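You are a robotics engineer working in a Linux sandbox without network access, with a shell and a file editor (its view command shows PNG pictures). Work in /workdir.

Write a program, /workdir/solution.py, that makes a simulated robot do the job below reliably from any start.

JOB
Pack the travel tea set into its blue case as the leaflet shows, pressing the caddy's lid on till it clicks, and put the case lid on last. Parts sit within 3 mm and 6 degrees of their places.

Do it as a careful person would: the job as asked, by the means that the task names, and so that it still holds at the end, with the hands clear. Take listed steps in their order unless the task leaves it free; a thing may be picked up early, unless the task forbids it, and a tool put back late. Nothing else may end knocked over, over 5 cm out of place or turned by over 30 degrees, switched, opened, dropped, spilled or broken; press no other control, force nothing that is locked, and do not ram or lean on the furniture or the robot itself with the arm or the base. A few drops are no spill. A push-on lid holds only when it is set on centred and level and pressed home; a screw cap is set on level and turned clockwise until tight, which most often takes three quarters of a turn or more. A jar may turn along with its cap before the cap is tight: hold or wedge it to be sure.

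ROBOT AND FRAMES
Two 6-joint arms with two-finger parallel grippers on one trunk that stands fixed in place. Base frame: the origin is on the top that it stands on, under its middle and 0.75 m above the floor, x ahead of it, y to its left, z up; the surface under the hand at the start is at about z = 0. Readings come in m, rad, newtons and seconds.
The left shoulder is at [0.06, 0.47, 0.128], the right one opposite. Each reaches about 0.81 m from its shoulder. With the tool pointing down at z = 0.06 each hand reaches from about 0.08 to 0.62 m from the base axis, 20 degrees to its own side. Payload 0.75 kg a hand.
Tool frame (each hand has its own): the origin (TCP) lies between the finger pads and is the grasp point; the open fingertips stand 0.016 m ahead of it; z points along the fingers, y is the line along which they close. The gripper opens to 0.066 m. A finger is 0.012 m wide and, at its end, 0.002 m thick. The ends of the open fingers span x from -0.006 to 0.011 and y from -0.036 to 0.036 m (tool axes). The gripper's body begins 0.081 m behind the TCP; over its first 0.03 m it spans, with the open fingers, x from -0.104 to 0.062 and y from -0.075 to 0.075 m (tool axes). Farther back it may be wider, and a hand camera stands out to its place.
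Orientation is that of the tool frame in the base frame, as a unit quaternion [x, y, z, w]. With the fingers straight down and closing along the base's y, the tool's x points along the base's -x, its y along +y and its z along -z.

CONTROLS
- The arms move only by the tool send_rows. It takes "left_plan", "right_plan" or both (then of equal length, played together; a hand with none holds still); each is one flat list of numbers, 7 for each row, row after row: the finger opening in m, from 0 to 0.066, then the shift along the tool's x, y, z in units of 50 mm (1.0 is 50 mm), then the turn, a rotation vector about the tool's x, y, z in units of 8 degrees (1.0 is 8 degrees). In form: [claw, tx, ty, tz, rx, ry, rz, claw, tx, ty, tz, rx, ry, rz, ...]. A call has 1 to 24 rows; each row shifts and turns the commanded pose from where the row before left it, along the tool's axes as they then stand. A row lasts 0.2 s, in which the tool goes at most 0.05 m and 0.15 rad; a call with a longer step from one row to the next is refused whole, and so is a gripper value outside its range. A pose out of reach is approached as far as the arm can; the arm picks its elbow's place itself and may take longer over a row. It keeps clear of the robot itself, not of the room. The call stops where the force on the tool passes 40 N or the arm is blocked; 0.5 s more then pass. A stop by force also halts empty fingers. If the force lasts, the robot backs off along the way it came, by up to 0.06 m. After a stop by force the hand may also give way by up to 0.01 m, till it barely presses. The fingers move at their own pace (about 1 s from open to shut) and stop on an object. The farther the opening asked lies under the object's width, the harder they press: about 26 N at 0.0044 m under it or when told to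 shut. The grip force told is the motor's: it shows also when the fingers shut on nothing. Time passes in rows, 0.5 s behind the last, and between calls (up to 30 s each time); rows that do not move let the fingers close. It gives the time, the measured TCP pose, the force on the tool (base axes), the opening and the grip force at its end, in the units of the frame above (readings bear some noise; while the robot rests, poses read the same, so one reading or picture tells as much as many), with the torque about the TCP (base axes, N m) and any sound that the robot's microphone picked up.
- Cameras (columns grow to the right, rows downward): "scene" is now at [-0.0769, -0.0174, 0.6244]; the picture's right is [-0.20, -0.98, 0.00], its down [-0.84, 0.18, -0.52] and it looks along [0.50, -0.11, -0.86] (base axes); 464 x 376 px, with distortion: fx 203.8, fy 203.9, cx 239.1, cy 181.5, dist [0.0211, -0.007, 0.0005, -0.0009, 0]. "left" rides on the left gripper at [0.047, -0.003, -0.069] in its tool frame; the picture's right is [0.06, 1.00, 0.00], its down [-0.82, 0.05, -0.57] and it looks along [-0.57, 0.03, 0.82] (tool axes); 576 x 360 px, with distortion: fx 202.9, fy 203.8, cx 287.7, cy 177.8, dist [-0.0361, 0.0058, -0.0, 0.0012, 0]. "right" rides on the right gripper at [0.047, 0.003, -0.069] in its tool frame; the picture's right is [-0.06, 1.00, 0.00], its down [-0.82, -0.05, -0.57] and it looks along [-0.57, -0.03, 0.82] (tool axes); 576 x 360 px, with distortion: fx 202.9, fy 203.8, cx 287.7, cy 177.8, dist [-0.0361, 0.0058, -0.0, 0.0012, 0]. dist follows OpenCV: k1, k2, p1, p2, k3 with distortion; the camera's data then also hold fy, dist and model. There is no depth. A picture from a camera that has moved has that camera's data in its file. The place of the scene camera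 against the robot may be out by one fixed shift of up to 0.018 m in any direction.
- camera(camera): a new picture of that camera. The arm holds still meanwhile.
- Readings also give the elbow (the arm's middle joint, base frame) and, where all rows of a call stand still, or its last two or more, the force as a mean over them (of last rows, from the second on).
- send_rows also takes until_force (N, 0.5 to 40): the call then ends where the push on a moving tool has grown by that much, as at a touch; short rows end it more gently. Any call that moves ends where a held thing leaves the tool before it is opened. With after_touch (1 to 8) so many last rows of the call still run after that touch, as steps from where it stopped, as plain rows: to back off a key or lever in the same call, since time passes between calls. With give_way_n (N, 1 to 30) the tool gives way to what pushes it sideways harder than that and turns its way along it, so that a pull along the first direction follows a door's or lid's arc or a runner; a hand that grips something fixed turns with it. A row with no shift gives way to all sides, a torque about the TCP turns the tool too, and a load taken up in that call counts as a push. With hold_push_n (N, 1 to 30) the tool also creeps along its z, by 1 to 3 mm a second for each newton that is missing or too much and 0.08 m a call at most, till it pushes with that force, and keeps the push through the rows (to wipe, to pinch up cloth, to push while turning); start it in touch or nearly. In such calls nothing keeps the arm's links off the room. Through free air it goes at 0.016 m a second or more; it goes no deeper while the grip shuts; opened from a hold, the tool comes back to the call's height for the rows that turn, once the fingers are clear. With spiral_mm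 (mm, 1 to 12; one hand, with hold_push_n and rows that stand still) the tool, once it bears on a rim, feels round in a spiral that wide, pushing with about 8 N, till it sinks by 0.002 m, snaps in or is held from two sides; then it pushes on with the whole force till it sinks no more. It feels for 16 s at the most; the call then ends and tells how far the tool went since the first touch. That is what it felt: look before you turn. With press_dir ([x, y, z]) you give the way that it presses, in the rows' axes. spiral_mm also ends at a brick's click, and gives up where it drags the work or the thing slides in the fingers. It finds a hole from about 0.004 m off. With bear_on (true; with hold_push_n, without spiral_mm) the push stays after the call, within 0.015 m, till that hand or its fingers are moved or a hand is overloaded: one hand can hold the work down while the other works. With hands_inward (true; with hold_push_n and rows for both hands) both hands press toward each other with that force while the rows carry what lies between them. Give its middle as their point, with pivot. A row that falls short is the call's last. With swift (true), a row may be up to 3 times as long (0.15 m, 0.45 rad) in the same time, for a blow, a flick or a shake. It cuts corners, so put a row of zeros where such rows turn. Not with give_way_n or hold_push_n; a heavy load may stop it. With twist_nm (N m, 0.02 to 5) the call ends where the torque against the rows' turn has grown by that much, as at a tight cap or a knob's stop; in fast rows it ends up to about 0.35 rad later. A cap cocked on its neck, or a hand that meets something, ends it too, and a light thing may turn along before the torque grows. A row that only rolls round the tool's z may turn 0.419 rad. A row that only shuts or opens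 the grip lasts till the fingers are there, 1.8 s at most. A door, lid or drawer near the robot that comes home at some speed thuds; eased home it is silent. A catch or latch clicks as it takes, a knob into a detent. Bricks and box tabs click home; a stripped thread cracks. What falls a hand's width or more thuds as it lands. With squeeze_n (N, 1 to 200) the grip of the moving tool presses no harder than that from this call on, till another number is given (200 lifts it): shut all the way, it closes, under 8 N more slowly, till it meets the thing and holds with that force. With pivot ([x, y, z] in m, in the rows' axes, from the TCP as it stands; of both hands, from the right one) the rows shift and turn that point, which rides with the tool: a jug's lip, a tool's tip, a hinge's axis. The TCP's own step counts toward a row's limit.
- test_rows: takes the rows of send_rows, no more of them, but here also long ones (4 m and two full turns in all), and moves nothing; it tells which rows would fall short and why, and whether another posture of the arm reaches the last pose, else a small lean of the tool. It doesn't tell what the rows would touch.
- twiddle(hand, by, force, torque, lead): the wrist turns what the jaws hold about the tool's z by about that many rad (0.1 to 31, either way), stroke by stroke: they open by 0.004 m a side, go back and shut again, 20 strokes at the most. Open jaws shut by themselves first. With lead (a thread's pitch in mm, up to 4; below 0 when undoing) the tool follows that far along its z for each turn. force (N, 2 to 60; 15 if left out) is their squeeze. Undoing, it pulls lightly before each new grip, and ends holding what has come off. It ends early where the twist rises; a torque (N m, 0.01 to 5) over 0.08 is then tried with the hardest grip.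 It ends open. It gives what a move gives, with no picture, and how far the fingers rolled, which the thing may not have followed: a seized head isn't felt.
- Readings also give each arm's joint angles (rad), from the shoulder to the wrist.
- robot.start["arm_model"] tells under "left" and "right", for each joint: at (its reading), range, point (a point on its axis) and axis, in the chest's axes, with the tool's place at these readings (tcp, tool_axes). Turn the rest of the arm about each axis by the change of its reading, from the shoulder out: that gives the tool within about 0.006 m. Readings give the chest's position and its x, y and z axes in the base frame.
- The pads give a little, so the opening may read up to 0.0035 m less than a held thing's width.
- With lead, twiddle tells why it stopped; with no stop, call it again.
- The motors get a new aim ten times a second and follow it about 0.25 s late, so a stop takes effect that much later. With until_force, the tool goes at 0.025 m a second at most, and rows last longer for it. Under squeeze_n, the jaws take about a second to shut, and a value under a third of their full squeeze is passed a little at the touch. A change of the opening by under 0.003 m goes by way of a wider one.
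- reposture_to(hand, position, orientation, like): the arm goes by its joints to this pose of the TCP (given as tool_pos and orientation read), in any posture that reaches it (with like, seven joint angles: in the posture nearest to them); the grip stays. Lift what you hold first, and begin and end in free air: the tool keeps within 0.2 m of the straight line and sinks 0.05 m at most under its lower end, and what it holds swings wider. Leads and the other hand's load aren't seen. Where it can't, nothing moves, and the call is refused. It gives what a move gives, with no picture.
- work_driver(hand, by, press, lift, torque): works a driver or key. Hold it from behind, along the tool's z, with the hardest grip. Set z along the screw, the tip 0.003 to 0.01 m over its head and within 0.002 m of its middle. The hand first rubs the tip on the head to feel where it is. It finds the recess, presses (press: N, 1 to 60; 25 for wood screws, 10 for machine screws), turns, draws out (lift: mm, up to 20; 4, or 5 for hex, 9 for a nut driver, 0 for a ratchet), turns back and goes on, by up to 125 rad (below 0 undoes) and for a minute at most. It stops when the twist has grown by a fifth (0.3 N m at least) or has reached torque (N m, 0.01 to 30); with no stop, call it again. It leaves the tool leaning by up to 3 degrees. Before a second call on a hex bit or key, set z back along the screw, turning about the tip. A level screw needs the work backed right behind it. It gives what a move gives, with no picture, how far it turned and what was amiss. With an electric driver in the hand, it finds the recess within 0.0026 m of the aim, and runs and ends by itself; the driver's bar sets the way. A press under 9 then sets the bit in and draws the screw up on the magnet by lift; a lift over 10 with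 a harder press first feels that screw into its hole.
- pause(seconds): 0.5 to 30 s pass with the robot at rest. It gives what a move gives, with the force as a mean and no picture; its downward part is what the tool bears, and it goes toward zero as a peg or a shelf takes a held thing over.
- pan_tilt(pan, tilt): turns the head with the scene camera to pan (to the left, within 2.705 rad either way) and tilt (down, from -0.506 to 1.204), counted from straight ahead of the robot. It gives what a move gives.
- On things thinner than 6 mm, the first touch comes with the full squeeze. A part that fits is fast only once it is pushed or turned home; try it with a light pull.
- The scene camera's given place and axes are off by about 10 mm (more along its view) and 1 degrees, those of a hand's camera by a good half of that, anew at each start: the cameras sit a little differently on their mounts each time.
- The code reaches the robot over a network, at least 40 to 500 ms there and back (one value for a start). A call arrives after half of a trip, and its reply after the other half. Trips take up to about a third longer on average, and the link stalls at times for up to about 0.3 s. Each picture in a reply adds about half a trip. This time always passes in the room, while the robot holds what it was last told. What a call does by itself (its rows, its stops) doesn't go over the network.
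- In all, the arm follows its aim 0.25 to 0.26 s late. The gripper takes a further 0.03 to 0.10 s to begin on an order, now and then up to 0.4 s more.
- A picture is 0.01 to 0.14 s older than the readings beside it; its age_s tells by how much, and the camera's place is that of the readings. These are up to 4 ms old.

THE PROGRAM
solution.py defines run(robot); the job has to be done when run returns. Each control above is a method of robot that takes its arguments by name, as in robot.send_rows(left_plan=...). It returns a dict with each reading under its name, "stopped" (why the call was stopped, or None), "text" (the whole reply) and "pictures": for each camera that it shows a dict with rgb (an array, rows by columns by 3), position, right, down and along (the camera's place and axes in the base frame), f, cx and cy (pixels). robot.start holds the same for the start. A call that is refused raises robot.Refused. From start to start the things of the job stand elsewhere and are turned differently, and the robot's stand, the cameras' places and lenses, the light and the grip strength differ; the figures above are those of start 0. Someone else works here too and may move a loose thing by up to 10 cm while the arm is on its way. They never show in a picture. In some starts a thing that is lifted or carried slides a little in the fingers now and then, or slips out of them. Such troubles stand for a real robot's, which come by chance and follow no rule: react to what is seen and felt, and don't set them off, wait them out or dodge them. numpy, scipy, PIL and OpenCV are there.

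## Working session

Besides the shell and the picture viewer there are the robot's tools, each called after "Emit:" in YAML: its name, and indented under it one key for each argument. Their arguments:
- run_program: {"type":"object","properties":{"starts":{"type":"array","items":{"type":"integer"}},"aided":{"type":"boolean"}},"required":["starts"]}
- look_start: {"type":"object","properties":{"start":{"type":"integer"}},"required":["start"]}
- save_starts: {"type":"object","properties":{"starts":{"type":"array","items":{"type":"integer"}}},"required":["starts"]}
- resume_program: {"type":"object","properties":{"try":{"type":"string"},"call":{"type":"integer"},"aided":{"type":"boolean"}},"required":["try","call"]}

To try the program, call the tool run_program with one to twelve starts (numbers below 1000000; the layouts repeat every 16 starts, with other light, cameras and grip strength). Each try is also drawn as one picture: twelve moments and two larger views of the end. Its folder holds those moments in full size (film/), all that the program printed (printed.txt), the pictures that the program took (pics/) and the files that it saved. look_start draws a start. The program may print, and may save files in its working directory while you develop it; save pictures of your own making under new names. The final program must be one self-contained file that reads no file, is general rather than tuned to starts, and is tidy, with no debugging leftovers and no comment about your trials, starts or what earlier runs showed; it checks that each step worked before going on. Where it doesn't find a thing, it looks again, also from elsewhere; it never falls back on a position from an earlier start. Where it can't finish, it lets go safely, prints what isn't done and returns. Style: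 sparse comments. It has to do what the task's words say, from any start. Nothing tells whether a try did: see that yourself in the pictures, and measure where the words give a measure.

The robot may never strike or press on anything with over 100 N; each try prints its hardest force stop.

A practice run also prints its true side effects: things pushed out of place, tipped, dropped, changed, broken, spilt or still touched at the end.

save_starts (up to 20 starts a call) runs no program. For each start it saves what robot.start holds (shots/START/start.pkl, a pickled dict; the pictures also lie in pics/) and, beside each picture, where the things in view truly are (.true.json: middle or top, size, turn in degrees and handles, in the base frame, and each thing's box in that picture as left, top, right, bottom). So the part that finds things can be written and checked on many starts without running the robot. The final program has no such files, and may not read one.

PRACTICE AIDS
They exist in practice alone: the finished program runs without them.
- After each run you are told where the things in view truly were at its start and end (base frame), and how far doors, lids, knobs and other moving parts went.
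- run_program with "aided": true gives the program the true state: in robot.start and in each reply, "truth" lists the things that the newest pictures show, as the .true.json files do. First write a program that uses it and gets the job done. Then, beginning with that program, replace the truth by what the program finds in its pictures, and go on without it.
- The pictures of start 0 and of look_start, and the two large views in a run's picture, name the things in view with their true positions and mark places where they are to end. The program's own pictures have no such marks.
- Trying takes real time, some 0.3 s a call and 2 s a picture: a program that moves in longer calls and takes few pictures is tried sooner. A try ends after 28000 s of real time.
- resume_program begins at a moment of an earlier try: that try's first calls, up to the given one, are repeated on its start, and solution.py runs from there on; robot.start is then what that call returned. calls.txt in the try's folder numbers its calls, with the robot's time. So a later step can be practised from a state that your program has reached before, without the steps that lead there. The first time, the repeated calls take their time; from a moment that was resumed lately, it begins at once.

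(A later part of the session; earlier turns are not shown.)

```bash
cd /workdir && cat src/30_shapes.py src/40_vision.py
```

```text
# ---------------------------------------------------------------- shapes

ANGLES = np.arange(40) * 2 * np.pi / 40
RING = np.stack([np.cos(ANGLES), np.sin(ANGLES), 0 * ANGLES], -1)
AROUND = np.cross(UP, RING)


def circle(r, z, x=0.0, y=0.0):
    return np.c_[RING * r + [x, y, z], AROUND]


def segment(a, b, spacing=4 * MM):
    a, b = np.asarray(a, float), np.asarray(b, float)
    count = int(norm(b - a) / spacing + 0.77) or 1
    return np.c_[a + (np.arange(count)[:, None] + 0.5) / count * (b - a), np.tile(unit(b - a), (count, 1))]


def rectangle(half, z, spacing=8 * MM):
    ends = [(sx * half[0], sy * half[1], z) for sx, sy in ((1, 1), (-1, 1), (-1, -1), (1, -1), (1, 1))]
    return np.vstack([segment(a, b, spacing) for a, b in zip(ends, ends[1:])])


def corners(half, bottom, top, spacing):
    return np.vstack([segment((x, y, bottom), (x, y, top), spacing) for x in (-half[0], half[0]) for y in (-half[1], half[1])])


def rod_edges(a, b, radius, eye):
    side = radius * unit(np.cross(b - a, eye - a))
    return np.vstack([segment(a + s, b + s, 3 * MM) for s in (side, -side)])


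def rod_distance(points, a, b, radius):
    along = np.clip((points - a) @ (b - a) / norm(b - a) ** 2, 0, 1)
    return norm(points - a - along[..., None] * (b - a), axis=-1) - radius


def box_distance(points, half, bottom, top):
    d = np.abs(points - [0, 0, (top + bottom) / 2]) - [half[0], half[1], (top - bottom) / 2]
    return norm(np.maximum(d, 0), axis=-1) + np.minimum(d.max(-1), 0)


class Round:
    """A turned part; its origin is the middle of its base. Measures are (radius, height) in mm."""

    def __init__(self, name, section, rings, paint):
        self.name = name
        self.section = np.array(section, float) * MM
        self.radius, self.height = self.section.max(0)
        self.middle = UP * self.height / 2
        self.bound = np.hypot(self.radius, self.height / 2)
        self.rings = np.vstack([circle(r * MM, z * MM) for r, z in rings])
        self.top, self.foot = self.rings[:len(RING), :3], self.radius * RING[::5]
        self.paint = [(colour, np.vstack([circle(r * MM, z * MM)[::3, :3] for r, z in at])) for colour, at in paint]
        self.hull = np.vstack([circle(r, z)[::2, :3] for r, z in self.section if r > 0])
        r, z = np.meshgrid(np.arange(0, 70, 0.25), np.arange(-40, 110, 0.25), indexing="ij")
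        body = np.zeros(r.shape, np.uint8)
        cv2.fillPoly(body, [np.round((np.array(section)[:, ::-1] + [40, 0]) * 4).astype(np.int32)], 1)
        self.table = (cv2.distanceTransform(1 - body, cv2.DIST_L2, 5) - cv2.distanceTransform(body, cv2.DIST_L2, 5)) * MM / 4

    def edges(self, eye):
        out = [self.rings]
        for (r0, z0), (r1, z1) in zip(self.section, self.section[1:]):
            if z1 - z0 > 4 * MM:
                cosine = (r0 + (r1 - r0) / (z1 - z0) * (eye[2] - z0)) / max(np.hypot(*eye[:2]), 1e-6)
                for sign in (-1, 1) if abs(cosine) < 0.95 else ():
                    way = rot_z(np.arctan2(eye[1], eye[0]) + sign * np.arccos(cosine))[:, 0]
                    out.append(segment(r0 * way + z0 * UP, r1 * way + z1 * UP))
        return np.vstack(out)

    def distance(self, points):
        i = np.hypot(points[..., 0], points[..., 1]) * 4000
        j = points[..., 2] * 4000 + 160
        ic, jc = np.minimum(i, 279), np.clip(j, 0, 599)
        return self.table[(ic + 0.5).astype(int), (jc + 0.5).astype(int)] + np.hypot(i - ic, j - jc) / 4000


class Teapot(Round):
    """The spout points along x."""
    SPOUT = np.array([28.0, 0, 34]) * MM, np.array([38.5, 0, 54]) * MM, 3.5 * MM

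    def __init__(self, *args):
        super().__init__(*args)
        self.bound += 12 * MM
        self.body, self.hull = self.hull, np.vstack([self.hull, self.SPOUT[1] + 3.5 * MM * RING[::5]])

    def spout_edges(self, eye):
        root, tip, radius = self.SPOUT
        mouth = circle(radius, 0)[::3].reshape(-1, 2, 3) @ rot(lean(unit(tip - root))).T + [tip, 0 * tip]
        return np.vstack([rod_edges(root, tip, radius, eye), mouth.reshape(-1, 6)])

    def edges(self, eye):
        return np.vstack([super().edges(eye), self.spout_edges(eye)])

    def distance(self, points):
        return np.minimum(super().distance(points), rod_distance(points, *self.SPOUT))


class Case:
    """The origin is the middle of the insert's top; y runs along the case."""
    name = "case"
    POCKETS = np.array([[31.2, 66.3, 29.7], [35.1, -70.1, 23.7], [36.1, -4.9, 22.2],
                        [-37.1, 66.3, 22.2], [-37.1, -2.9, 22.2], [-37.1, -70.1, 22.2]]) * MM
    INSERT, BASE = np.array([69.4, 103.6]) * MM, np.array([74, 108]) * MM
    FLOOR, LEDGE, BOTTOM = -19.6 * MM, -10.2 * MM, -28 * MM
    middle, bound = np.zeros(3), 0.135

    def __init__(self):
        rims = [circle(r, z, x, y) for x, y, r in self.POCKETS for z in (0, self.FLOOR)]
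        self.lines = np.vstack(rims + [rectangle(self.INSERT, 0), rectangle(self.INSERT, self.LEDGE), rectangle(self.BASE, self.BOTTOM),
                                       corners(self.BASE, self.BOTTOM + 2 * MM, self.LEDGE - 2 * MM, 1.5 * MM)])
        self.hull = np.vstack([rectangle(self.BASE, self.BOTTOM), rectangle(self.INSERT, 0)])[:, :3]
        grid = np.array([(x, y, 0) for x in np.linspace(-0.063, 0.063, 9) for y in np.linspace(-0.097, 0.097, 13)])
        self.paint = [("dark", np.vstack([circle(r / 2, self.FLOOR, x, y)[::4, :3] for x, y, r in self.POCKETS])),
                      ("beige", grid[self.distance(grid - [0, 0, 5 * MM]) < -4 * MM])]

    def edges(self, eye):
        return self.lines

    def distance(self, points):
        d = np.minimum(box_distance(points, self.INSERT, self.BOTTOM, 0), box_distance(points, self.BASE, self.BOTTOM, self.LEDGE))
        for x, y, r in self.POCKETS:
            d = np.maximum(d, np.minimum(r - np.hypot(points[..., 0] - x, points[..., 1] - y), points[..., 2] - self.FLOOR))
        return d


class CaseLid:
    """The origin is the middle of its open underside; the handle runs along y."""
    name = "case lid"
    HALF, TOP, BAR_HEIGHT, BAR_HALF, BAR_RADIUS = Case.BASE, 86.8 * MM, 112.6 * MM, 38 * MM, 6 * MM
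    BLOOM = 0.7 * MM  # the dark box looks that much smaller than it is
    middle, bound, height = UP * 0.055, 0.145, 0.119

    def __init__(self):
        half, top = self.HALF - self.BLOOM, self.TOP - self.BLOOM
        self.body = half, 0, top
        self.lines = np.vstack([rectangle(half, 0, 0.012), rectangle(half, top), corners(*self.body, 3 * MM)])
        self.bar = np.array([0, -self.BAR_HALF, self.BAR_HEIGHT]), np.array([0, self.BAR_HALF, self.BAR_HEIGHT]), self.BAR_RADIUS
        self.hull, self.foot = self.lines[:, :3], rectangle(self.HALF, 0, 0.07)[:, :3]
        self.paint = [("blue", np.vstack([rectangle(self.HALF * s, z, 0.03)[:, :3] for s, z in ((0.85, self.TOP), (0.55, self.TOP), (1, 0.045))])),
                      ("not blue", rectangle(self.HALF + 0.015, 0, 0.03)[:, :3]),
                      ("tan", segment(*self.bar[:2])[:, :3] + self.BAR_RADIUS * UP)]

    def edges(self, eye):
        return np.vstack([self.lines, rod_edges(*self.bar, eye)])

    def distance(self, points):
        return np.minimum(box_distance(points, *self.body), rod_distance(points, *self.bar))


class Slab:
    """A flat board; the origin is the middle of its face."""
    middle = np.zeros(3)

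    def __init__(self, name, half, thickness, colour):
        self.name, self.half, self.thickness = name, np.array(half), thickness
        self.bound = norm(half)
        self.lines = rectangle(self.half, 0, 0.012)
        self.hull = self.lines[:, :3]
        self.paint = [(colour, rectangle(self.half - 0.008, 0, 0.04)[:, :3]),
                      ("not " + colour, rectangle(self.half + 0.012, 0, 0.04)[:, :3])]

    def edges(self, eye):
        return self.lines

    def distance(self, points):
        return box_distance(points, self.half, -self.thickness, 0)


class Post:
    """A part of the robot's own body."""

    def __init__(self, a, b, radius):
        self.rod = np.array(a, float), np.array(b, float), radius
        self.middle, self.bound = (self.rod[0] + b) / 2, norm(self.rod[0] - b) / 2 + radius

    def distance(self, points):
        return rod_distance(points, *self.rod)


class Group:
    """The case with what is packed in it; the members' poses are in the case's frame."""
    name, middle, bound, hull = "case", np.zeros(3), 0.15, Case().hull

    def __init__(self, members):
        self.members = members
        self.paint = [(colour, m.pose(spots)) for m in members for colour, spots in m.shape.paint]

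    def edges(self, eye):
        parts = [(m.pose, m.shape.edges(m.pose.inv()(eye))) for m in self.members]
        return np.vstack([np.c_[pose(e[:, :3]), e[:, 3:] @ pose.R.T] for pose, e in parts])

    def distance(self, points):
        return np.min([m.distance(points) for m in self.members], 0)


CUP = Round("cup", [(0, 0), (18.5, 0), (20.6, 4), (22.7, 40), (19.7, 40), (16.5, 4), (0, 4)],
            [(22.7, 40), (19.7, 40), (20.6, 4)],
            [("mint", [(21, 40), (22, 33)]), ("not mint", [(17.4, 15)]), ("mint", [(10, 0)])])
TEAPOT = Teapot("teapot", [(0, 0), (26, 0), (28.4, 4), (28.5, 40), (26, 56), (23, 56), (22.5, 3.6), (0, 3.6)],
                [(26, 56), (23, 56), (28.3, 3.8)],
                [("mint", [(24.5, 56), (27.2, 48)]), ("not mint", [(22.6, 25)]), ("mint", [(14, 0)])])
STRAINER = Round("strainer", [(0, 0), (20.5, 0), (21, 36), (25.5, 36), (25.5, 47), (23.5, 47), (23.5, 37), (20, 37), (19.5, 2), (0, 2)],
                 [(25.5, 47), (23.5, 47), (25.5, 36), (20.5, 1.5)], [("steel", [(24.5, 47), (21.5, 37), (20, 25), (10, 2)])])
TEAPOT_LID = Round("teapot lid", [(0, 0), (21.5, 0), (21.5, 7), (26, 7), (26, 9.5), (7, 12.5), (7.9, 24.7), (5.8, 27), (0, 27)],
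                   [(26.5, 9.5), (8.1, 24.7), (6, 27)], [("mint", [(22, 10.2), (14, 11.4), (3, 27)])])
CADDY = Round("caddy", [(0, 0), (22.5, 0), (22.5, 52), (20.5, 52), (20.5, 62), (0, 62)],
              [(19.4, 62), (20.5, 52), (22.5, 52), (22.5, 0.5)], [("red", [(22.5, 8), (22.5, 25), (22.5, 47)]), ("tea", [(8, 62), (15, 62)])])
CADDY_LID = Round("caddy lid", [(0, 0), (23, 0), (23, 14), (22, 15), (0, 15)],
                  [(22.6, 14.6), (23, 0)], [("gold", [(8, 15), (17, 15), (23, 8)])])
CASE, CASE_LID = Case(), CaseLid()
BOARD = Slab("board", (0.145, 0.32), 0.009, "beige")
LEAFLET = Slab("leaflet", (0.153, 0.21), 0.02, "paper")


class Thing:
    """A shape at a pose. Doubt is how far its turn about its own axis may be off."""

    def __init__(self, shape, pose, score=0.0, doubt=0.0):
        self.shape, self.pose, self.score, self.doubt = shape, pose, score, doubt
        self.support, self.covariance = 0.0, None

    def at(self, pose):
        return Thing(self.shape, pose, self.score, self.doubt)

    @property
    def middle(self):
        return self.pose(self.shape.middle)

    @property
    def hull(self):
        return self.pose(self.shape.hull)

    def distance(self, points):
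        return self.shape.distance((points - self.pose.p) @ self.pose.R)


def pieces(things):
    """The things, with groups taken apart."""
    return [piece for t in things
            for piece in ([m.at(t.pose @ m.pose) for m in t.shape.members] if isinstance(t.shape, Group) else [t])]


# ---------------------------------------------------------------- vision

BOARD_TOP = 0.009
SURE, PLAIN = 0.25, 0.4
RESTING = (0.01, 0.01, 0.004, 0.2, 0.2, 0.2)
SIGHT_STEPS = np.r_[np.arange(1.5, 30, 1.5), np.arange(30, 200, 2.5)] * MM


def in_sight(points, view, things):
    """Which points the picture shows, with the fingers and these things in the way."""
    seen = view.shows(view.project(points))
    rays = unit(view.pose.p - points)
    for thing in pieces(things):
        offset = thing.middle - points
        along = (offset * rays).sum(1)
        bound = thing.shape.bound
        near = np.flatnonzero(seen & (along > -bound) & ((offset ** 2).sum(1) - along ** 2 < bound ** 2))
        if len(near):
            steps = np.maximum(along[near] - bound, 0)[:, None] + SIGHT_STEPS[SIGHT_STEPS < 2 * bound]
            seen[near] = thing.distance(points[near, None] + steps[..., None] * rays[near, None]).min(1) > -0.7 * MM
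    return seen


def outline(thing, view, others, lines=None):
    """The thing's visible edge points, their pixels and the edges' normals in the picture."""
    edges = (lines or thing.shape.edges)(thing.pose.inv()(view.pose.p))
    points, tangents = thing.pose(edges[:, :3]), edges[:, 3:] @ thing.pose.R.T
    seen = in_sight(points, view, [thing, *others])
    points, tangents = points[seen], tangents[seen]
    uv = view.project(points)
    along = unit(view.project(points + 1e-4 * tangents) - uv)
    return points, uv, np.stack([-along[:, 1], along[:, 0]], -1)


def doubled(n):
    return np.stack([n[..., 0] ** 2 - n[..., 1] ** 2, 2 * n[..., 0] * n[..., 1]], -1)


def edge_offsets(view, uv, normals, reach):
    """How far along each normal the nearest clear edge lies, and how clear it is (0 to 1)."""
    s = np.arange(-reach - 1.5, reach + 1.6, 0.5)
    profile = sample(view.light, uv[:, None] + normals[:, None] * s[:, None])
    (slope, contrast), s = steepness(profile[:, 2:], profile[:, :-2]), s[1:-1]
    clarity = contrast ** 2 / (contrast ** 2 + view.grain ** 2)
    peaks = (slope[:, 1:-1] >= slope[:, 2:]) & (slope[:, 1:-1] >= slope[:, :-2])
    merit = peaks * (clarity * contrast ** 0.3 * np.exp(-(s / reach) ** 2))[:, 1:-1]
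    i, k = np.arange(len(uv)), merit.argmax(1) + 1
    a, b, c = slope[i, k - 1], slope[i, k], slope[i, k + 1]
    offsets = s[k] + np.clip(0.25 * (a - c) / np.minimum(a - 2 * b + c, -1e-9), -0.25, 0.25)
    facing = (sample(view.edge_map, uv + normals * offsets[:, None]) * doubled(normals)).sum(1)
    return offsets, clarity[i, k] * peaks[i, k - 1] * ramp(facing / (0.01 + clarity[i, k]), 0.0, 0.4)


def fit(thing, views, others=(), spread=(0.02, 0.02, 0.02, 0.4, 0.4, 0.4), reaches=(6, 4, 3, 2, 1.5, 1.5), play=0.6):
    """Draws the shape onto the edges in the views. Each view may be off by about play pixels."""
    start, middle = thing.pose, thing.middle
    prior = np.diag(np.r_[1 / np.array(spread, float) ** 2, np.full(2 * len(views), 1 / play ** 2)])
    x = np.zeros(len(prior))
    for reach in reaches:
        J, offsets, weights = [], [], []
        for k, view in enumerate(views):
            points, uv, normals = outline(thing, view, others)
            if len(points):
                gain = np.stack([((view.project(points + 1e-5 * e) - uv) * normals).sum(1) / 1e-5 for e in np.eye(3)], -1)
                offset, clarity = edge_offsets(view, uv + x[6 + 2 * k:8 + 2 * k], normals, reach)
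                rows = np.zeros((len(points), len(x)))
                rows[:, :3], rows[:, 3:6], rows[:, 6 + 2 * k:8 + 2 * k] = gain, np.cross(points - thing.middle, gain), normals
                J.append(rows), offsets.append(offset), weights.append(clarity)
        if not J:
            return Thing(thing.shape, start)
        J, offsets, weights = np.vstack(J), np.concatenate(offsets), np.concatenate(weights)
        step = np.zeros(len(x))
        for _ in range(4):
            misfit = offsets - J @ step
            robust = weights / (1 + (misfit / (0.25 * reach + 0.1)) ** 2) / (0.5 + 0.25 * reach) ** 2
            information = J.T * robust @ J
            step = np.linalg.solve(information + prior, J.T * robust @ offsets - prior @ x)
        x += step
        R = rot(x[3:6]) @ start.R
        thing = thing.at(Pose(middle + x[:3] - R @ thing.shape.middle, R))
    thing.support = weights @ np.exp(-((offsets - J @ step) / 0.6) ** 2)
    thing.score = thing.support / (len(weights) + 10)
    thing.covariance = np.linalg.inv(information + prior)[:6, :6]
    return thing
```

```bash
cd /workdir && cat src/45_search.py src/50_calib.py
```

```text
TURNS = np.arange(0, 360, 2) * DEG


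def grid(radius, step):
    g = np.arange(-int(radius / step), int(radius / step) + 1) * step
    offsets = np.stack(np.meshgrid(g, g, [0.0]), -1).reshape(-1, 3)
    return offsets[norm(offsets, axis=1) <= radius + 1e-9]


def colour_match(thing, views, others, offsets=np.zeros((1, 3))):
    total, count = np.zeros(len(offsets)), 0.0
    for view in views:
        for colour, spots in thing.shape.paint:
            points = thing.pose(spots)
            points = points[in_sight(points, view, [thing, *others])]
            if len(points):
                total += view.colour_at(points + offsets[:, None], colour).sum(1) / len(spots)
                count += len(points) / len(spots)
    return total / (count + 0.05)


def edge_match(thing, views, others, offsets=np.zeros((1, 3)), lines=None):
    total, count = np.zeros(len(offsets)), 10
    for view in views:
        points, _, n = outline(thing, view, others, lines)
        if len(points):
            total += (sample(view.edge_map, view.project(points + offsets[:, None])) * doubled(n)).sum((1, 2))
            count += len(points)
    return total / count


def best_views(thing, views, others, count=4):
    """The views that show most of the thing from nearest."""
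    points = thing.hull[::7]
    shares = [in_sight(points, view, others).mean() for view in views]
    ranked = sorted(zip(shares, views), key=lambda sv: -sv[0] ** 2 / norm(sv[1].pose.p - thing.middle))
    return [view for share, view in ranked[:count] if share > 0.25]


def resting(shape, spot, R, level=0.0, over=1):
    """The pose with this turn that has the part's middle (or, with over=2, its top) over the spot, and its lowest point that high."""
    pose = Pose(-over * R @ shape.middle, R)
    return pose.shifted(spot + (level - pose(shape.hull)[:, 2].min()) * UP)


def standing_poses(shape, spot):
    """Upright on the table or the board, or leaning on the board's edge."""
    if shape is CASE_LID:
        return [resting(shape, spot, rot_z(a), 6 * MM) for a in np.arange(0, 180, 6) * DEG]
    return ([resting(shape, spot, np.eye(3), level) for level in (0, BOARD_TOP)]
            + [resting(shape, spot, rot(19 * DEG * way), over=2) for way in RING[::5]])


def fallen_poses(shape, middle):
    tilts = ((40, 4), (65, 4)) if shape in (TEAPOT_LID, CADDY_LID) else ((40, 4), (65, 4), (87, 1), (125, 4), (180, 40))
    turns = [rot(tilt * DEG * way) for tilt, every in tilts for way in RING[::every]]
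    return [Pose(middle - R @ shape.middle, R) for R in turns]


def peaks(places, merit, apart, count):
    merit, spots = merit.copy(), []
    while len(spots) < count and merit.any():
        spots.append(places[merit.argmax()])
        merit[(norm(places - spots[-1], axis=1) < apart) & (places[:, 2] == spots[-1][2])] = 0
    return spots


def standing_spots(shape, views, others, places, count):
    """The places where the shape's colours, and for round parts their rims, gather in the views."""
    for other in pieces(others):
        if isinstance(other.shape, Round):
            places = places[norm(places + shape.middle + 5 * MM * UP - other.middle, axis=1) > 0.024]
    colour, weight, weights = np.zeros(len(places)), np.full(len(places), 0.5), []
    for view in views:
        seen = in_sight(places + shape.height * UP, view, others) / (0.1 + norm(places - view.pose.p, axis=1)) ** 2 / 6
        paint = shape.paint if shape is CADDY else shape.paint[:1]
        values = [view.colour_at(places[:, None] + spots[::2] + 5 * MM * UP, name).mean(1) for name, spots in paint]
        colour, weight = colour + seen * np.max(values, 0), weight + seen
        weights.append(seen)
    merit = colour / weight
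    keep = np.flatnonzero(merit > 0.2)
    places, merit = places[keep], merit[keep]
    if shape is not CASE_LID and len(keep):
        rim, rims = shape.top[::2] + 5 * MM * UP, np.zeros(len(keep))
        for view, seen in zip(views, weights):
            uv = view.project(places[:, None] + rim)
            along = unit(np.roll(uv, 1, 1) - np.roll(uv, -1, 1))
            rims -= seen[keep] * (sample(cv2.GaussianBlur(view.edge_map, (0, 0), 1.2), uv) * doubled(along)).sum(2).mean(1)
        merit *= 0.03 + np.maximum(rims / weight[keep], 0)
    return peaks(places, merit, 0.85 * shape.bound, count)


def fallen_spots(shape, views, others, places, count):
    """The points about which the views show a patch of the shape's colour that no known part accounts for."""
    size = min(shape.radius, shape.height / 2)
    middles, disc = places + (size + 6 * MM) * UP, np.vstack([0.5 * RING[::10], RING[::4]]) * size
    colour, weight = np.zeros(len(places)), np.full(len(places), 0.5)
    for view in views:
        seen = np.flatnonzero(in_sight(middles + size * UP / 2, view, others))
        if len(seen):
            points = middles[seen, None] + disc @ view.pose.R.T
            known = silhouettes(view, [thing.hull for thing in pieces(others) if isinstance(thing.shape, Round)])
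            free = (1 - sample(known, view.project(points))) / (0.1 + norm(points - view.pose.p, axis=-1)) ** 2 / 6
            colour[seen] += (free * view.colour_at(points, shape.paint[0][0])).mean(1)
            weight[seen] += free.mean(1)
    merit = colour / weight
    return peaks(middles, merit * (merit > 0.25), 1.2 * size, count)


def judge(thing, views, others):
    """Sets the thing's score from its edges, its colours and how it rests."""
    low = thing.hull[:, 2].min()
    afloat = max(min([low - BOARD_TOP] + [o.distance(thing.hull).min() for o in others if o.shape is not LEAFLET]), -low, 0)
    thing.score *= np.sqrt(ramp(colour_match(thing, views, others)[0], 0.1, 0.75)) * ramp(afloat, 9 * MM, 3 * MM)
    return thing


def promising(shape, poses, views, others, offsets):
    """For each pose its merit, and the shape shifted to where it matches best."""
    ranked = []
    for pose in poses:
        thing = Thing(shape, pose)
        merit = edge_match(thing, views, others, offsets) + (3 if shape is CASE_LID else 0.4) * colour_match(thing, views, others, offsets)
        ranked.append((merit.max(), thing.at(pose.shifted(offsets[merit.argmax()]))))
    return ranked


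def leaders(ranked, count):
    return [thing for _, thing in sorted(ranked, key=lambda entry: -entry[0])[:count]]


def best_fit(guesses, views, others, reaches):
    return max((judge(fit(guess, views, others, RESTING, reaches), views, others) for guess in guesses), key=lambda thing: thing.score)


def identify(shape, spot, views, others):
    """The best fit of the shape standing about this spot."""
    poses = standing_poses(shape, spot)
    views = best_views(Thing(shape, poses[0]), views, others)
    ranked = promising(shape, poses, views, others, grid(0.05, 6 * MM) if shape is CASE_LID else grid(0.016, 2.5 * MM))
    reaches = (12, 9, 6, 4, 3, 2, 1.5) if shape is CASE_LID else (4, 3, 2, 2, 1.5, 1.5)
    return best_fit({*leaders(ranked[:2], 1), *leaders(ranked, 2)}, views, others, reaches)


def identify_fallen(shape, middle, views, others):
    """Parts mostly stand, so a fallen one has to fit better to be believed."""
    poses = fallen_poses(shape, middle)
    views = best_views(Thing(shape, poses[0]), views, others)
    offsets = np.vstack([grid(0.016, 2.5 * MM) + dz * UP for dz in (-6 * MM, 0, 6 * MM)])
    guesses = [fit(guess, views, others, reaches=(5, 4, 3)) for guess in leaders(promising(shape, poses, views, others, offsets), 8)]
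    thing = best_fit(guesses, views, others, (3, 2, 1.5, 1.5))
    thing.score *= 0.85
    return thing


def identify_leaning(lid, views, others):
    """A dropped case lid may lean on something; an upright fit still gets its handle right."""
    views, handle = best_views(lid, views, others), CASE_LID.BAR_HEIGHT * UP
    poses = [Pose(lid.pose(handle), rot(tilt) @ rot_z(lid.pose.yaw)) @ Pose(-handle) for tilt in grid(45 * DEG, 6 * DEG)]
    guesses = [fit(guess, views, others, reaches=(16, 12, 9)) for guess in leaders(promising(CASE_LID, poses, views, others, grid(0.02, 0.01)), 8)]
    return best_fit(guesses, views, others, (6, 4, 3, 2, 1.5))


def lying(thing):
    return thing.pose.tilt > 40 * DEG


def stood_up(thing):
    """The upright pose with the same top, which is the best seen part."""
    top = thing.shape.height * UP
    return upright(*(thing.pose(top) - top), thing.pose.yaw)


def spun(thing, angle):
    return thing.at(thing.pose @ upright(0, 0, 0, angle))


def silhouettes(view, clouds):
    mask = np.zeros(view.rgb.shape[:2], np.uint8)
    for points in clouds:
        if view.pose.inv()(points)[:, 2].min() > 0.01:
            cv2.fillConvexPoly(mask, cv2.convexHull(np.clip(view.project(points), -3000, 3000).round().astype(np.int32)), 1)
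    return cv2.dilate(mask, np.ones((3, 3), np.uint8))


def spout_merit(pot, views, others):
    """For each turn, how well the spout's edges and its colour beside the body show."""
    root, tip, radius = Teapot.SPOUT
    probes = np.vstack([tip + t * (root - tip) + 0.7 * radius * RING[::10] for t in (0, 0.15, 0.3)])
    points = np.array([spun(pot, a).pose(probes) for a in TURNS])
    mint = [pot.pose(TEAPOT.body)] + [o.hull for o in pieces(others) if o.shape in (CUP, TEAPOT_LID)]
    total, weight = np.zeros(len(TURNS)), np.full(len(TURNS), 4.0)
    for view in views:
        uv = view.project(points)
        w = in_sight(points.reshape(-1, 3), view, others).reshape(uv.shape[:2]) * (1 - sample(silhouettes(view, mint), uv))
        w = w * 0.2 / norm(view.pose.p - pot.middle)
        total, weight = total + (w * view.colour_at(points, "mint")).sum(1), weight + w.sum(1)
    return total / weight + [edge_match(spun(pot, a), views, others, lines=TEAPOT.spout_edges)[0] for a in TURNS]


def label_merit(caddy, views, others):
    """For each turn, how well a pale label on that side of the red caddy fits."""
    ways = np.stack([np.cos(TURNS), np.sin(TURNS), 0 * TURNS], -1)
    evidence, weight = np.zeros(len(TURNS)), np.full(len(TURNS), 0.3)
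    for view, height in product(views, (30 * MM, 35 * MM, 40 * MM)):
        points = caddy.pose(ways * CADDY.radius + height * UP)
        rays = view.pose.p - points
        facing = (unit(rays) * (ways @ caddy.pose.R.T)).sum(1)
        w = in_sight(points, view, others) * ramp(facing, 0.08, 0.4) * 0.2 / norm(rays, axis=1)
        evidence, weight = evidence + w * (1 - 2 * view.colour_at(points, "red")), weight + w
    return np.where(np.abs(wrap(TURNS[:, None] - TURNS)) < 63 * DEG, 1, -1) @ (evidence / weight) / 25


def oriented(thing, views, others):
    """Turns the teapot's x axis to its spout and the caddy's to its label."""
    if thing.shape not in (TEAPOT, CADDY):
        return thing
    views = best_views(thing, views, others, 6)
    merit = (spout_merit if thing.shape is TEAPOT else label_merit)(thing, views, others)
    DBG.merit = merit #dbg
    good = TURNS[merit > merit.max() - 0.15]
    best = TURNS[merit.argmax()] if thing.shape is TEAPOT else np.angle(np.exp(1j * good).sum())
    thing = spun(thing, best)
    thing.doubt = np.abs(wrap(good - best)).max()
    return fit(thing, views, others, RESTING, (2, 1.5, 1.5)) if thing.shape is TEAPOT and views else thing


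def winners(candidates, wanted, others):
    """The best fit wins each place."""
    wanted, found = list(wanted), []
    for thing in sorted(candidates, key=lambda t: -t.score):
        free = all(other.distance(thing.hull).min() > -7 * MM and (other.shape is CASE or norm(other.middle - thing.middle) > 0.024)
                   for other in pieces([*found, *others]))
        if thing.shape in wanted and thing.score > SURE and free:
            wanted.remove(thing.shape)
            found.append(thing)
    return found


def without(shapes, things):
    shapes = list(shapes)
    for thing in things:
        shapes.remove(thing.shape)
    return shapes


def search(wanted, views, others, places):
    """Finds as many of the wanted shapes as it can. What isn't plainly seen standing may have fallen over."""
    candidates = []
    for shape in dict.fromkeys(wanted):
        rivals = sum(other.paint[0][0] == shape.paint[0][0] for other in wanted)
        spots = standing_spots(shape, views, others, places, 2 * rivals + 3)
        candidates += [identify(shape, spot, views, others) for spot in spots]
    plain = [thing for thing in winners(candidates, wanted, others) if thing.score > PLAIN]
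    for shape in dict.fromkeys(without(wanted, plain)):
        known = others + plain
        if shape is CASE_LID:
            candidates += [identify_leaning(lid, views, known) for lid in leaders([(t.support, t) for t in candidates if t.shape is shape], 2)]
        else:
            candidates += [identify_fallen(shape, spot, views, known) for spot in fallen_spots(shape, views, known, places, 4)]
    DBG.cands = candidates #dbg
    return winners(candidates, wanted, others)


def find_flat(guess, views, others, turn=12):
    """Slides and turns the board, the leaflet or the case over the table till it matches."""
    views, offsets, ranked = best_views(guess, views, others, 8), grid(0.13, 6 * MM), []
    for yaw in np.arange(-turn, turn + 1, 4) * DEG:
        thing = guess.at(Pose(guess.pose.p, rot_z(yaw) @ guess.pose.R))
        merit = colour_match(thing, views, others, offsets)
        ranked.append((merit.max(), thing.at(thing.pose.shifted(offsets[merit.argmax()]))))
    return fit(leaders(ranked, 1)[0], views, others, (0.01, 0.01, 1e-4, 1e-4, 1e-4, 0.05), (7, 5, 4, 3, 2, 1.5))


# ---------------------------------------------------------------- calibration

CASE_TOP = 0.037


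def spot_case(view, centre, radius, yaws):
    """Coarse search for the six dark pockets."""
    light = cv2.GaussianBlur(np.log(view.rgb[..., :2].mean(2).astype(np.float32) + 8), (0, 0), 1.5)
    probes = np.array([np.vstack([circle(0.3 * r, -0.01, x, y)[::10, :3], circle(r + 6 * MM, 0, x, y)[::5, :3]])
                       for x, y, r in Case.POCKETS])
    offsets, best = grid(radius, 6 * MM), (-np.inf, None)
    for yaw in yaws:
        pose = upright(centre[0], centre[1], CASE_TOP, yaw)
        uv = view.project(pose(probes) + offsets[:, None, None])
        seen, values = view.shows(uv), sample(light, uv)
        contrast = np.clip(np.sort(values[..., 4:], -1)[..., 2] - values[..., :4].mean(-1), -0.7, 0.9)
        scores = np.where(seen[..., :4].all(-1) & (seen[..., 4:].sum(-1) > 5), contrast, 0.2).sum(1)
        if scores.max() > best[0]:
            best = scores.max(), pose.shifted(offsets[scores.argmax()])
    return best[1]


def fit_case(view, guess):
    case = fit(Thing(CASE, guess), [view], spread=(0.02, 0.02, 0.02, 0.07, 0.07, 0.1), reaches=(10, 8, 6, 4, 3, 2, 1.5, 1.5), play=0.01)
    return case if case.score > 0.42 and case.support > 90 else None


def calibrate(sightings):
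    """Fits the arms' hidden errors, and the case's place, to (view, case as seen in it) pairs."""
    arms = list({view.arm: None for view, _ in sightings})
    measured = []
    for view, case in sightings:
        lever = np.eye(6)
        lever[:3, 3:] = np.cross(np.eye(3), case.pose.p - view.pose.p).T
        noise = case.covariance + lever * np.repeat([0.35 * MM, 0.0016], 3) ** 2 @ lever.T
        measured.append((view, case.pose, np.linalg.inv(np.linalg.cholesky(noise))))

    def residuals(x):
        case = upright(x[0], x[1], CASE_TOP, x[2])
        fitted = dict(zip(arms, x[3:].reshape(-1, 18) * CALIBRATION_SPREAD))
        out = [x[3:]]
        for view, seen, whiten in measured:
            c = fitted[view.arm]
            camera = view.arm.true_tool(view.q, c) @ view.arm.true_mount(c)
            out.append(whiten @ (view.pose @ camera.inv() @ case).minus(seen))
        return np.concatenate(out)

    first = sightings[0][1].pose
    x = np.r_[first.p[:2], first.yaw, np.concatenate([arm.calibration / CALIBRATION_SPREAD for arm in arms])]
    x = least_squares(residuals, x, x_scale="jac", max_nfev=10).x
    x = least_squares(residuals, x, x_scale="jac", loss="cauchy", f_scale=3, max_nfev=20).x
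    DBG.res = residuals(x)[len(x) - 3:].reshape(-1, 6) #dbg
    for arm, c in zip(arms, x[3:].reshape(-1, 18)):
        arm.calibration = c * CALIBRATION_SPREAD
        tops = [(view, case.pose(CASE.paint[1][1])) for view, case in sightings if view.arm is arm]
        arm.beige = np.median(np.vstack([sample(view.tints(), view.project(top))[in_sight(top, view, [])] for view, top in tops]), 0)
    return upright(x[0], x[1], CASE_TOP, x[2])


def first_sight_of_case(views):
    for view in views:
        coarse = spot_case(view, view.pose.p, 0.25, np.arange(-40, 41, 8) * DEG)
        case = fit_case(view, spot_case(view, coarse.p, 0.02, coarse.yaw + np.arange(-6, 7, 3) * DEG))
        if case:
            return case.pose
    return None


def calibrate_on(views, guess):
    """Calibrates on these pictures, first from rough sightings, then from close ones. Gives the case's pose."""
    for rough in (True, False):
        near = [spot_case(view, guess.p, 0.05, guess.yaw + np.arange(-8, 9, 4) * DEG) if rough else guess for view in views]
        sightings = [(view, case) for view, case in zip(views, map(fit_case, views, near)) if case]
        if not sightings:
            raise Trouble("the case is not to be seen")
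        guess = calibrate(sightings)
        for view in views:
            view.place()
    DBG.say('calibrated', len(sightings), np.abs(DBG.res).max()) #dbg
    return guess
```

```bash
cd /workdir && cat src/60_plan.py src/65_table.py
```

```text
# ---------------------------------------------------------------- planning

Handling = namedtuple("Handling", "contact tips width entry play")
# height at which the pads touch, height of the fingertips, width there, how deep the part goes into its place, and its play there
HANDLING = {shape: Handling(*np.array(measures) * MM) for shape, measures in {
    TEAPOT: (37, 28, 57, 19, 1.5), STRAINER: (43, 38, 51, 36, 2), TEAPOT_LID: (23, 14.5, 15.6, 7, 1.8), CUP: (38, 26, 45, 19, 1.4),
    CADDY: (45, 34, 45, 19, 1.4), CADDY_LID: (8, 2.5, 46, 10, 1.4), CASE_LID: (112.6, 94, 12, 10, 1.5)}.items()}
Plan = namedtuple("Plan", "cost arm grip goal direct")
YAWS = np.arange(0, 360, 15) * DEG
HOVER, APPROACH, MARGIN, PACE = 12 * MM, 75 * MM, 16 * MM, 20 * MM
BODY = np.array([(x, y, -h) for x in (-20, 20) for y in np.linspace(-75, 75, 9) for h in (78, 102)]
                + [(x, y, -h) for x in (40, 62) for y in (-22, 0, 22) for h in (72, 105)]
                + [(x, y, -h) for x in (-45, -70, -95, -118) for y in (-25, 0, 25) for h in (95, 145)]
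                + [(x, y, -h) for x, y, _ in 35 * RING[::5] for h in (130, 170, 210, 240)]) * MM
ROBOT = [Thing(Post(*post), Pose()) for post in (
    ((0, 0, 0), (0, 0, 0.05), 0.04), ((0, 0, 0), (-0.04, 0, 0.6), 0.022),
    ((0.06, 0.47, -0.05), (0.06, 0.47, 0.08), 0.085), ((0.06, -0.47, -0.05), (0.06, -0.47, 0.08), 0.085))]

HAND_RODS = [Thing(Post(*post), Pose()) for post in (
    ((0, 0, -0.03), (0, 0, -0.25), 0.036), ((0, -0.06, -0.09), (0, 0.06, -0.09), 0.024), ((0.04, 0, -0.105), (-0.095, 0, -0.12), 0.032))]


def hand_points(opening):
    sections = [[np.interp(h, FINGER[:, 0], FINGER[:, k]) for k in range(3)] for h in np.array([-17, -11, -4, 4, 14, 25, 38, 52, 66]) * MM]
    fingers = [(PAD + x * w, side * (opening / 2 + y), -h) for h, w, t in sections for side in (-1, 1) for x in (-1, 0, 1) for y in (0, t)]
    return np.vstack([fingers, BODY])


def gaps(points, obstacles, within=0.03):
    """Distances from the points to the table and to each obstacle that comes near."""
    out = [points[:, 2].min()]
    for thing in pieces(obstacles):
        near = points[norm(points - thing.middle, axis=1) < thing.shape.bound + within]
        if len(near):
            out.append(thing.distance(near).min())
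    return np.array(out)


def wide_opening(shape):
    return min(FULL_OPEN, HANDLING[shape].width + (16 * MM if HANDLING[shape].width > 0.03 else 24 * MM))


def slack_opening(shape):
    return min(FULL_OPEN, HANDLING[shape].width + 8 * MM)


def clearance(shape):
    """How high over its place a part is brought in; the case lid has to clear what is packed."""
    return 85 * MM if shape is CASE_LID else HOVER


def grip_pose(shape, yaw, pitch):
    """The tool's pose in the part's frame. A grip from the side or from below takes the part by its middle."""
    contact, tips = HANDLING[shape][:2]
    if abs(pitch) > 65 * DEG:
        contact, overlap = 0.55 * shape.height, 9 * MM
    else:
        overlap = np.clip((contact - tips - 5.5 * MM * abs(np.sin(pitch))) / np.cos(pitch), 4 * MM, 17 * MM)
    return tool_pose(contact * UP, yaw, pitch) @ Pose((-PAD, 0, overlap - TIP))


def way_in(part, tool):
    return -tool.axis if lying(part) else part.pose.axis


def overlap(part, tool):
    """How far the fingertips reach past the part's top."""
    way = way_in(part, tool)
    return (part.hull @ way).max() - tool((PAD, 0, TIP)) @ way


def slides(part, tool, angles):
    """Poses that a part may have slid or swung to in the fingers."""
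    pad = tool((PAD, 0, TIP / 2))
    swings = [Pose(pad, rot(a * DEG * tool.R[:, 1])) @ Pose(-pad) for a in angles]
    return [part.at((swing @ part.pose).raised(-drop * MM)) for swing in swings for drop in (-4, 0, 5, 10)]


def pitches(part):
    if lying(part):
        angles = np.array([20, 30, 40, 50, 60, 75, 90, 105, 120, 135]) * DEG
        return np.r_[-angles, angles]
    return np.array([-16, -8, 0, 8, 16] if part.shape is CADDY_LID else [-27, -18, -9, 0, 9, 18, 27]) * DEG


def grip_costs(arm, part, tilts, opening, rise, obstacles, landmarks=None):
    """How awkward it is to have the hand on the part there, for each pitch and yaw of the grip."""
    costs = np.full((len(tilts), len(YAWS)), np.inf)
    points, mount = hand_points(opening), arm.true_mount()
    obstacles = [o for o in pieces(obstacles) if o.distance(part.middle) < 0.25]
    for (i, pitch), (j, yaw) in product(enumerate(tilts), enumerate(YAWS)):
        if part.shape is CASE_LID and abs(np.cos(yaw)) > 0.01 or part.shape is TEAPOT and abs(np.cos(yaw)) < 0.6:
            continue
        tool = part.pose @ grip_pose(part.shape, yaw, pitch)
        way = way_in(part, tool)
        top = tool.shifted(rise * way)
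        if abs(tool.R[2, 1]) > 0.6 or tool.axis[2] > -0.45 or not (arm.reaches(tool, 6 * MM) and arm.reaches(top, 3 * MM)):
            continue
        clear = gaps(np.vstack([tool(points) + step * way for step in (0, 0.012, 0.03, APPROACH)]), obstacles)
        if clear.min() < 0.5 * MM:
            continue
        q = arm.joints_for(tool)
        costs[i, j] = (6 * ramp(clear, 12 * MM, 0) ** 2).sum() + (lean(-tool.axis) ** 2).sum() * 3
        costs[i, j] += 8 * tool.R[2, 1] ** 2 if lying(part) else (pitch / (20 * DEG)) ** 2
        costs[i, j] += ramp(arm.stretch(top), 0.56, REACH) ** 2 + 2 * ramp(abs(q[5]), 2.2, 3.0) ** 2
        costs[i, j] += sum(1.5 * np.exp(-norm(tool.minus(old) / np.repeat([0.03, 0.5], 3)) ** 2) for old in arm.tried)
        if landmarks is not None:
            x, y, z = (top @ mount).inv()(landmarks).T
            costs[i, j] += 2 * ramp(np.mean((y > -0.85 * z) & (y < -0.15 * z) & (np.abs(x) < 1.3 * z)), 0.35, 0.05)
    return costs


def best_carry(pick, place, turns):
    """The cheapest grip for a carry: cost, pitch index, yaw index, and the turn in yaw steps added at the goal."""
    total = np.array([pick + np.roll(place, -turn, axis=1) for turn in turns])
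    k, i, j = np.unravel_index(total.argmin(), total.shape)
    return total[k, i, j], i, j, turns[k]


def route(arm, target, obstacles):
    """Way points up, across and down to the target, as low as is clear; if need be, bowed away from the robot."""
    start, points, best = arm.pose, hand_points(max(arm.opening, arm.width)), (3 * MM, None)
    if arm.load:
        points = np.vstack([points, arm.load.hull])
    for bow, height in product((0, 0.06), np.arange(0.06 if arm.load else 0.1, 0.36, 0.012)):
        a, b = (pose.raised(max(height - pose.p[2], 0)) for pose in (start, target))
        across = arm.line(a, b, 0.02)
        ways = [a, across[len(across) // 2].shifted([bow, 0, 0]), b] if bow else [a, b]
        path = [a] + [pose for here, there in zip(ways, ways[1:]) for pose in arm.line(here, there, 0.02)]
        clear = np.inf
        for pose in path:
            clear = min(clear, gaps(arm.eased(pose)(points), obstacles).min())
            if clear < best[0]:
                break
        if clear > MARGIN:
            return [*ways, target]
        if clear > best[0] + 2 * MM:
            best = clear, [*ways, target]
    if best[1] is None:
        raise Trouble(f"the {arm.name} arm finds no clear way")
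    return best[1]


def low_route(arm, target, obstacles, board):
    """Way points that keep the load close over the board and go round what stands there, so that it has not far to fall."""
    stations = [arm.pose, *arm.line(arm.pose, target, PACE)]
    aside = PACE * unit(np.cross(UP, target.p - arm.pose.p))
    load = np.vstack([arm.load.hull, arm.load.pose.p])
    points = np.vstack([hand_points(arm.width), load])
    floor = BOARD_TOP + max(MARGIN, target(load)[:, 2].max() - target(hand_points(arm.width))[:, 2].min() + 4 * MM)

    @cache
    def lowest(i, j):
        pose = stations[i].shifted(j * aside)
        off_board = board.distance(pose(load) * [1, 1, 0]).max() > 0.012
        pose = pose.raised(max(0.045 * off_board, floor) - pose(load)[:, 2].min())
        while pose.p[2] < 0.25:
            gap = gaps(pose(points), obstacles).min()
            if gap > MARGIN - MM:
                return pose if arm.reaches(pose) else None
            pose = pose.raised(max(MARGIN - gap, 6 * MM))
        return None

    goal, queue, done = (len(stations) - 1, 0), [(0.0, 0.0, [(0, 0)])], set()
    while queue and lowest(0, 0) and lowest(*goal):
        _, cost, cells = heapq.heappop(queue)
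        if cells[-1] == goal:
            path = [lowest(*cell) for cell in cells]
            heights = maximum_filter1d([pose.p[2] for pose in path], 3)
            return [pose.raised(z - pose.p[2]) for pose, z in zip(path, heights)] + [target]
        if cells[-1] in done:
            continue
        done.add(cells[-1])
        here = lowest(*cells[-1])
        for cell in ((cells[-1][0] + i, cells[-1][1] + j) for i in (0, 1) for j in (-1, 0, 1)):
            there = lowest(*cell) if cell not in done and cell[0] <= goal[0] and abs(cell[1]) < 7 else None
            if there and abs(arm.joints_for(there)[5] - arm.joints_for(here)[5]) < 1:
                excess = max(pose(load)[:, 2].min() for pose in (here, there)) - floor
                total = cost + norm(there.p - here.p) * (1 + 5 * ramp(excess, 0, 0.04))
                heapq.heappush(queue, (total + norm(there.p - target.p), total, cells + [cell]))
    return None


def vantage(arm, point, distance, yaw, pitch, roll, high=0.4):
    """The tool pose that shows the point that high above the middle of the hand's picture."""
    camera = tool_pose(np.zeros(3), yaw, pitch, roll) @ arm.true_mount()
    return tool_pose(point - camera(distance * unit(np.array([0, -high, 1]))), yaw, pitch, roll)


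# ---------------------------------------------------------------- the table

ORDER = [TEAPOT, STRAINER, TEAPOT_LID, CUP, CUP, CUP, CUP, CADDY, CADDY_LID, CASE_LID]
POCKET_OF = {TEAPOT: [(0, -np.pi / 2)], CADDY: [(1, np.pi)], CUP: [(2, 0), (3, 0), (4, 0), (5, 0)]}
STACKED_ON = {STRAINER: (TEAPOT, 20 * MM), TEAPOT_LID: (STRAINER, 40 * MM), CADDY_LID: (CADDY, 52 * MM)}
RELAY_COST = 5.0
ANY_TURN = range(len(YAWS))


class Table:
    """What is known of the things, and how best to carry them. Slots and packed parts are in the case's frame."""

    def __init__(self, arms):
        self.arms = arms
        self.case, self.board = None, None
        self.fixed, self.loose, self.packed = list(ROBOT), [], []

    def set_case(self, pose):
        self.case = Thing(Group([Thing(CASE, Pose()), *self.packed]), upright(*pose.p[:2], CASE_TOP, pose.yaw))

    def to_do(self):
        return without(ORDER, self.packed)

    def missing(self):
        return without(ORDER, self.packed + self.loose)

    def obstacles(self, but=None):
        return [thing for thing in [self.case, self.board, *self.fixed, *self.loose] if thing and thing is not but]

    def screens(self, but=None):
        """What may hide a thing from a camera."""
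        return [thing for thing in self.obstacles(but) if thing is not self.board and thing not in ROBOT]

    def slots(self, shape):
        if shape is CASE_LID:
            return [upright(0, 0, Case.LEDGE)]
        if shape in STACKED_ON:
            below, height = STACKED_ON[shape]
            return [part.pose.raised(height) for part in self.packed if part.shape is below]
        slots = [upright(*Case.POCKETS[k, :2], Case.FLOOR, yaw) for k, yaw in POCKET_OF[shape]]
        return [slot for slot in slots if all(norm(part.pose.p - slot.p) > 0.02 for part in self.packed)]

    def places(self, centre=(0.25, 0.0), radius=0.56, dropped=False):
        """Where a part may rest: on the table, on the case, in its pockets or, once dropped, on another part."""
        places = grid(radius, 6 * MM) + [centre[0], centre[1], 0]
        places = places[(places[:, 0] > -0.03) & (places[:, 0] < 0.56)]
        for thing in self.fixed:
            places = places[(thing.distance(places + 0.02 * UP) > 0.012) & (thing.distance(places + 0.06 * UP) > 0.0)]
        over = (np.abs(self.case.pose.inv()(places)[:, :2]) < Case.INSERT).all(1)
        levels = [places[~over], places[over] + (CASE_TOP - 5 * MM) * UP, places[over] + (CASE_TOP + Case.FLOOR) * UP]
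        for thing in self.loose + pieces([self.case])[1:] if dropped else ():
            top = places + (thing.hull[:, 2].max() - 5 * MM) * UP
            levels.append(top[thing.distance(top) < 0.024])
        return np.vstack(levels)

    def levelled(self, thing):
        """Takes a part with nothing to lean on as upright. A lying one gets a level y axis."""
        if thing.shape is CASE_LID:
            return thing
        edge = abs((np.abs(self.board.pose.inv()(thing.pose.p)[:2]) - BOARD.half).max())
        near = [other for other in pieces(self.screens()) if norm(other.middle - thing.middle) > 0.015]
        alone = edge > 0.036 and gaps(thing.hull, near)[1:].min(initial=1) > 6 * MM and not self.beyond_board(thing.middle)
        if thing.pose.tilt < (28 if alone else 8 if edge > 0.018 else 4) * DEG:
            return thing.at(stood_up(thing))
        if lying(thing):
            thing = spun(thing, np.arctan2(thing.pose.R[2, 1], thing.pose.R[2, 0]))
            thing.doubt = np.pi if thing.shape in (TEAPOT, CADDY) else 0.0
        return thing

    def discover(self, shapes, views, places):
        found = search(shapes, views, self.screens(), places[::5] if shapes == [CASE_LID] else places)
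        found = [thing for thing in found if thing.score > PLAIN or len(views) > 1]
        self.loose += [self.levelled(oriented(thing, views, self.screens() + [t for t in found if t is not thing])) for thing in found]
        DBG.say('  discover', *[f'{t.shape.name}:{t.score:.2f}' for t in found], *[t.pose.p * 1000 for t in found if len(found) == 1]) #dbg
        return bool(found)

    def at_case(self, thing):
        return self.case.distance(thing.hull).min() < 0.012

    def beyond_board(self, points):
        x, y, _ = np.moveaxis(self.board.pose.inv()(points), -1, 0)
        return np.maximum(np.maximum(x - BOARD.half[0], np.abs(y) - BOARD.half[1]), 0)

    def pick_costs(self, arm, part, tilts, but):
        """Clutter may stand past the board's ends and far edge, so the hand does not lean out that way."""
        sunk = max(-gaps(part.hull, [self.board]).min(), 0)
        costs = grip_costs(arm, part.at(part.pose.raised(sunk)), tilts, wide_opening(part.shape), 0.03, self.obstacles(but))
        wrists = part.pose([[grip_pose(part.shape, yaw, pitch)(-0.15 * UP) for yaw in YAWS] for pitch in tilts])
        return np.where(self.beyond_board(wrists) > self.beyond_board(part.middle) + 0.06, np.inf, costs)

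    def place_costs(self, arm, part, goal, tilts):
        rise = HANDLING[part.shape].entry + clearance(part.shape)
        landmarks = None if part.shape is CASE_LID else self.case.pose(CASE.lines[::9, :3])
        return grip_costs(arm, part.at(goal), tilts, slack_opening(part.shape), rise, self.obstacles(part), landmarks)

    def free_spots(self, part, count):
        """Clear places on the board, near the middle between the arms."""
        spots = self.board.pose(grid(0.35, 0.015))
        spots = spots[(np.abs(self.board.pose.inv()(spots)[:, :2]) < BOARD.half - 0.035).all(1)]
        room = np.min([o.distance(spots + h * UP) for o in self.screens(part) for h in (0.008, 0.025, 0.05)], 0)
        merit = np.minimum(room, 0.07) - 0.3 * np.maximum(np.max([norm(spots - a.shoulder, axis=1) for a in self.arms], 0) - 0.54, 0)
        merit[room < part.shape.radius + 8 * MM] = -np.inf
        chosen = []
        while len(chosen) < count and np.isfinite(merit.max()):
            chosen.append(upright(*spots[merit.argmax()]))
            merit[norm(spots - chosen[-1].p, axis=1) < 0.05] = -np.inf
        return chosen

    def plan(self, part, aside=None):
        """The best carry to the part's slot, or to a free spot from which a later grip gets there, or to the place aside."""
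        shape, slot = part.shape, self.slots(part.shape)[0]
        turns = {TEAPOT: [0], CADDY: [0], CASE_LID: [0, len(YAWS) // 2]}.get(shape, ANY_TURN)
        tilts, level = pitches(part), pitches(part.at(slot))
        pick = {arm: self.pick_costs(arm, part, tilts, part) for arm in self.arms}
        place = {arm: self.place_costs(arm, part, aside or self.case.pose @ slot, level) for arm in self.arms}

        def option(arm, carry, where, extra, direct=False):
            cost, i, j, turn = carry
            return Plan(cost + extra, arm, grip_pose(shape, YAWS[j], tilts[i]), where @ upright(0, 0, 0, YAWS[turn]), direct)

        def cheapest():
            return min([plan.cost for plan in plans], default=np.inf)

        plans = [option(arm, best_carry(pick[arm], place[arm], turns), aside or slot, 0, not aside) for arm in self.arms if not lying(part)]
        spots = self.free_spots(part, 3) if shape is not CASE_LID and cheapest() > RELAY_COST + 3 else []
        stand = [{arm: self.place_costs(arm, part, spot, tilts) for arm in self.arms} for spot in spots]
        for spot, drop in zip(spots, stand):
            again = {arm: self.pick_costs(arm, part.at(spot), level, part) for arm in self.arms}
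            for turn in ANY_TURN:
                onward = min(best_carry(np.roll(again[a], -turn, axis=1), place[a], turns)[0] for a in self.arms)
                plans += [option(arm, best_carry(pick[arm], drop[arm], [turn]), spot, onward + RELAY_COST) for arm in self.arms]
        if lying(part) and cheapest() == np.inf:
            for (spot, drop), heading in product(zip(spots[:2], stand), YAWS[::4]):
                rest = resting(shape, spot.p, rot_z(heading) @ rot_y(np.pi / 2))
                onward = min(best_carry(self.pick_costs(a, part.at(rest), tilts, part), drop[a], ANY_TURN)[0] for a in self.arms)
                plans += [option(arm, best_carry(pick[arm], self.place_costs(arm, part, rest, tilts), ANY_TURN), rest, onward)
                          for arm in self.arms]
        if cheapest() == np.inf:
            self.loose.remove(part)
            raise Trouble(f"neither hand can get the {shape.name} to its place")
        return min(plans, key=lambda plan: plan.cost)

    def rests_for_load(self, arm):
        """Where the hand can stand its load up on the board, the handiest first."""
        rests, points = [], hand_points(slack_opening(arm.load.shape))
        for spot, yaw in product(self.free_spots(arm.load, 5), YAWS):
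            rest = spot @ upright(0, 0, 0, yaw)
            tool = rest @ arm.load.pose.inv()
            if arm.reaches(tool, 3 * MM) and arm.reaches(tool.raised(0.03)):
                clear = gaps(tool(points), self.obstacles())
                if clear.min() > 0:
                    rests.append((ramp(clear, 15 * MM, 0).sum() + 0.2 * norm(arm.joints_for(tool) - arm.q), rest))
        return [rest for _, rest in sorted(rests, key=lambda entry: entry[0])]

    def choose(self, shape):
        """The part for the next slot; of the cups, the one that serves the later slots best too."""
        parts = [thing for thing in self.loose if thing.shape is shape]
        if len(parts) == 1:
            return parts[0]
        level = pitches(Thing(shape, Pose()))
        picks = [[self.pick_costs(arm, part, level, part) for arm in self.arms] for part in parts]
        places = [[self.place_costs(arm, parts[0], self.case.pose @ slot, level) for arm in self.arms] for slot in self.slots(shape)[:len(parts)]]
        cost = np.array([[min(RELAY_COST + 6, *(best_carry(a, b, ANY_TURN)[0] for a, b in zip(pick, place))) for pick in picks] for place in places])
        cost -= 20 * np.array([part.hull[:, 2].min() > 1.5 * BOARD_TOP for part in parts])
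        order = min(permutations(range(len(parts))), key=lambda o: cost[range(len(cost)), o] @ 0.9 ** np.arange(len(cost)))
        return parts[order[0]]
```

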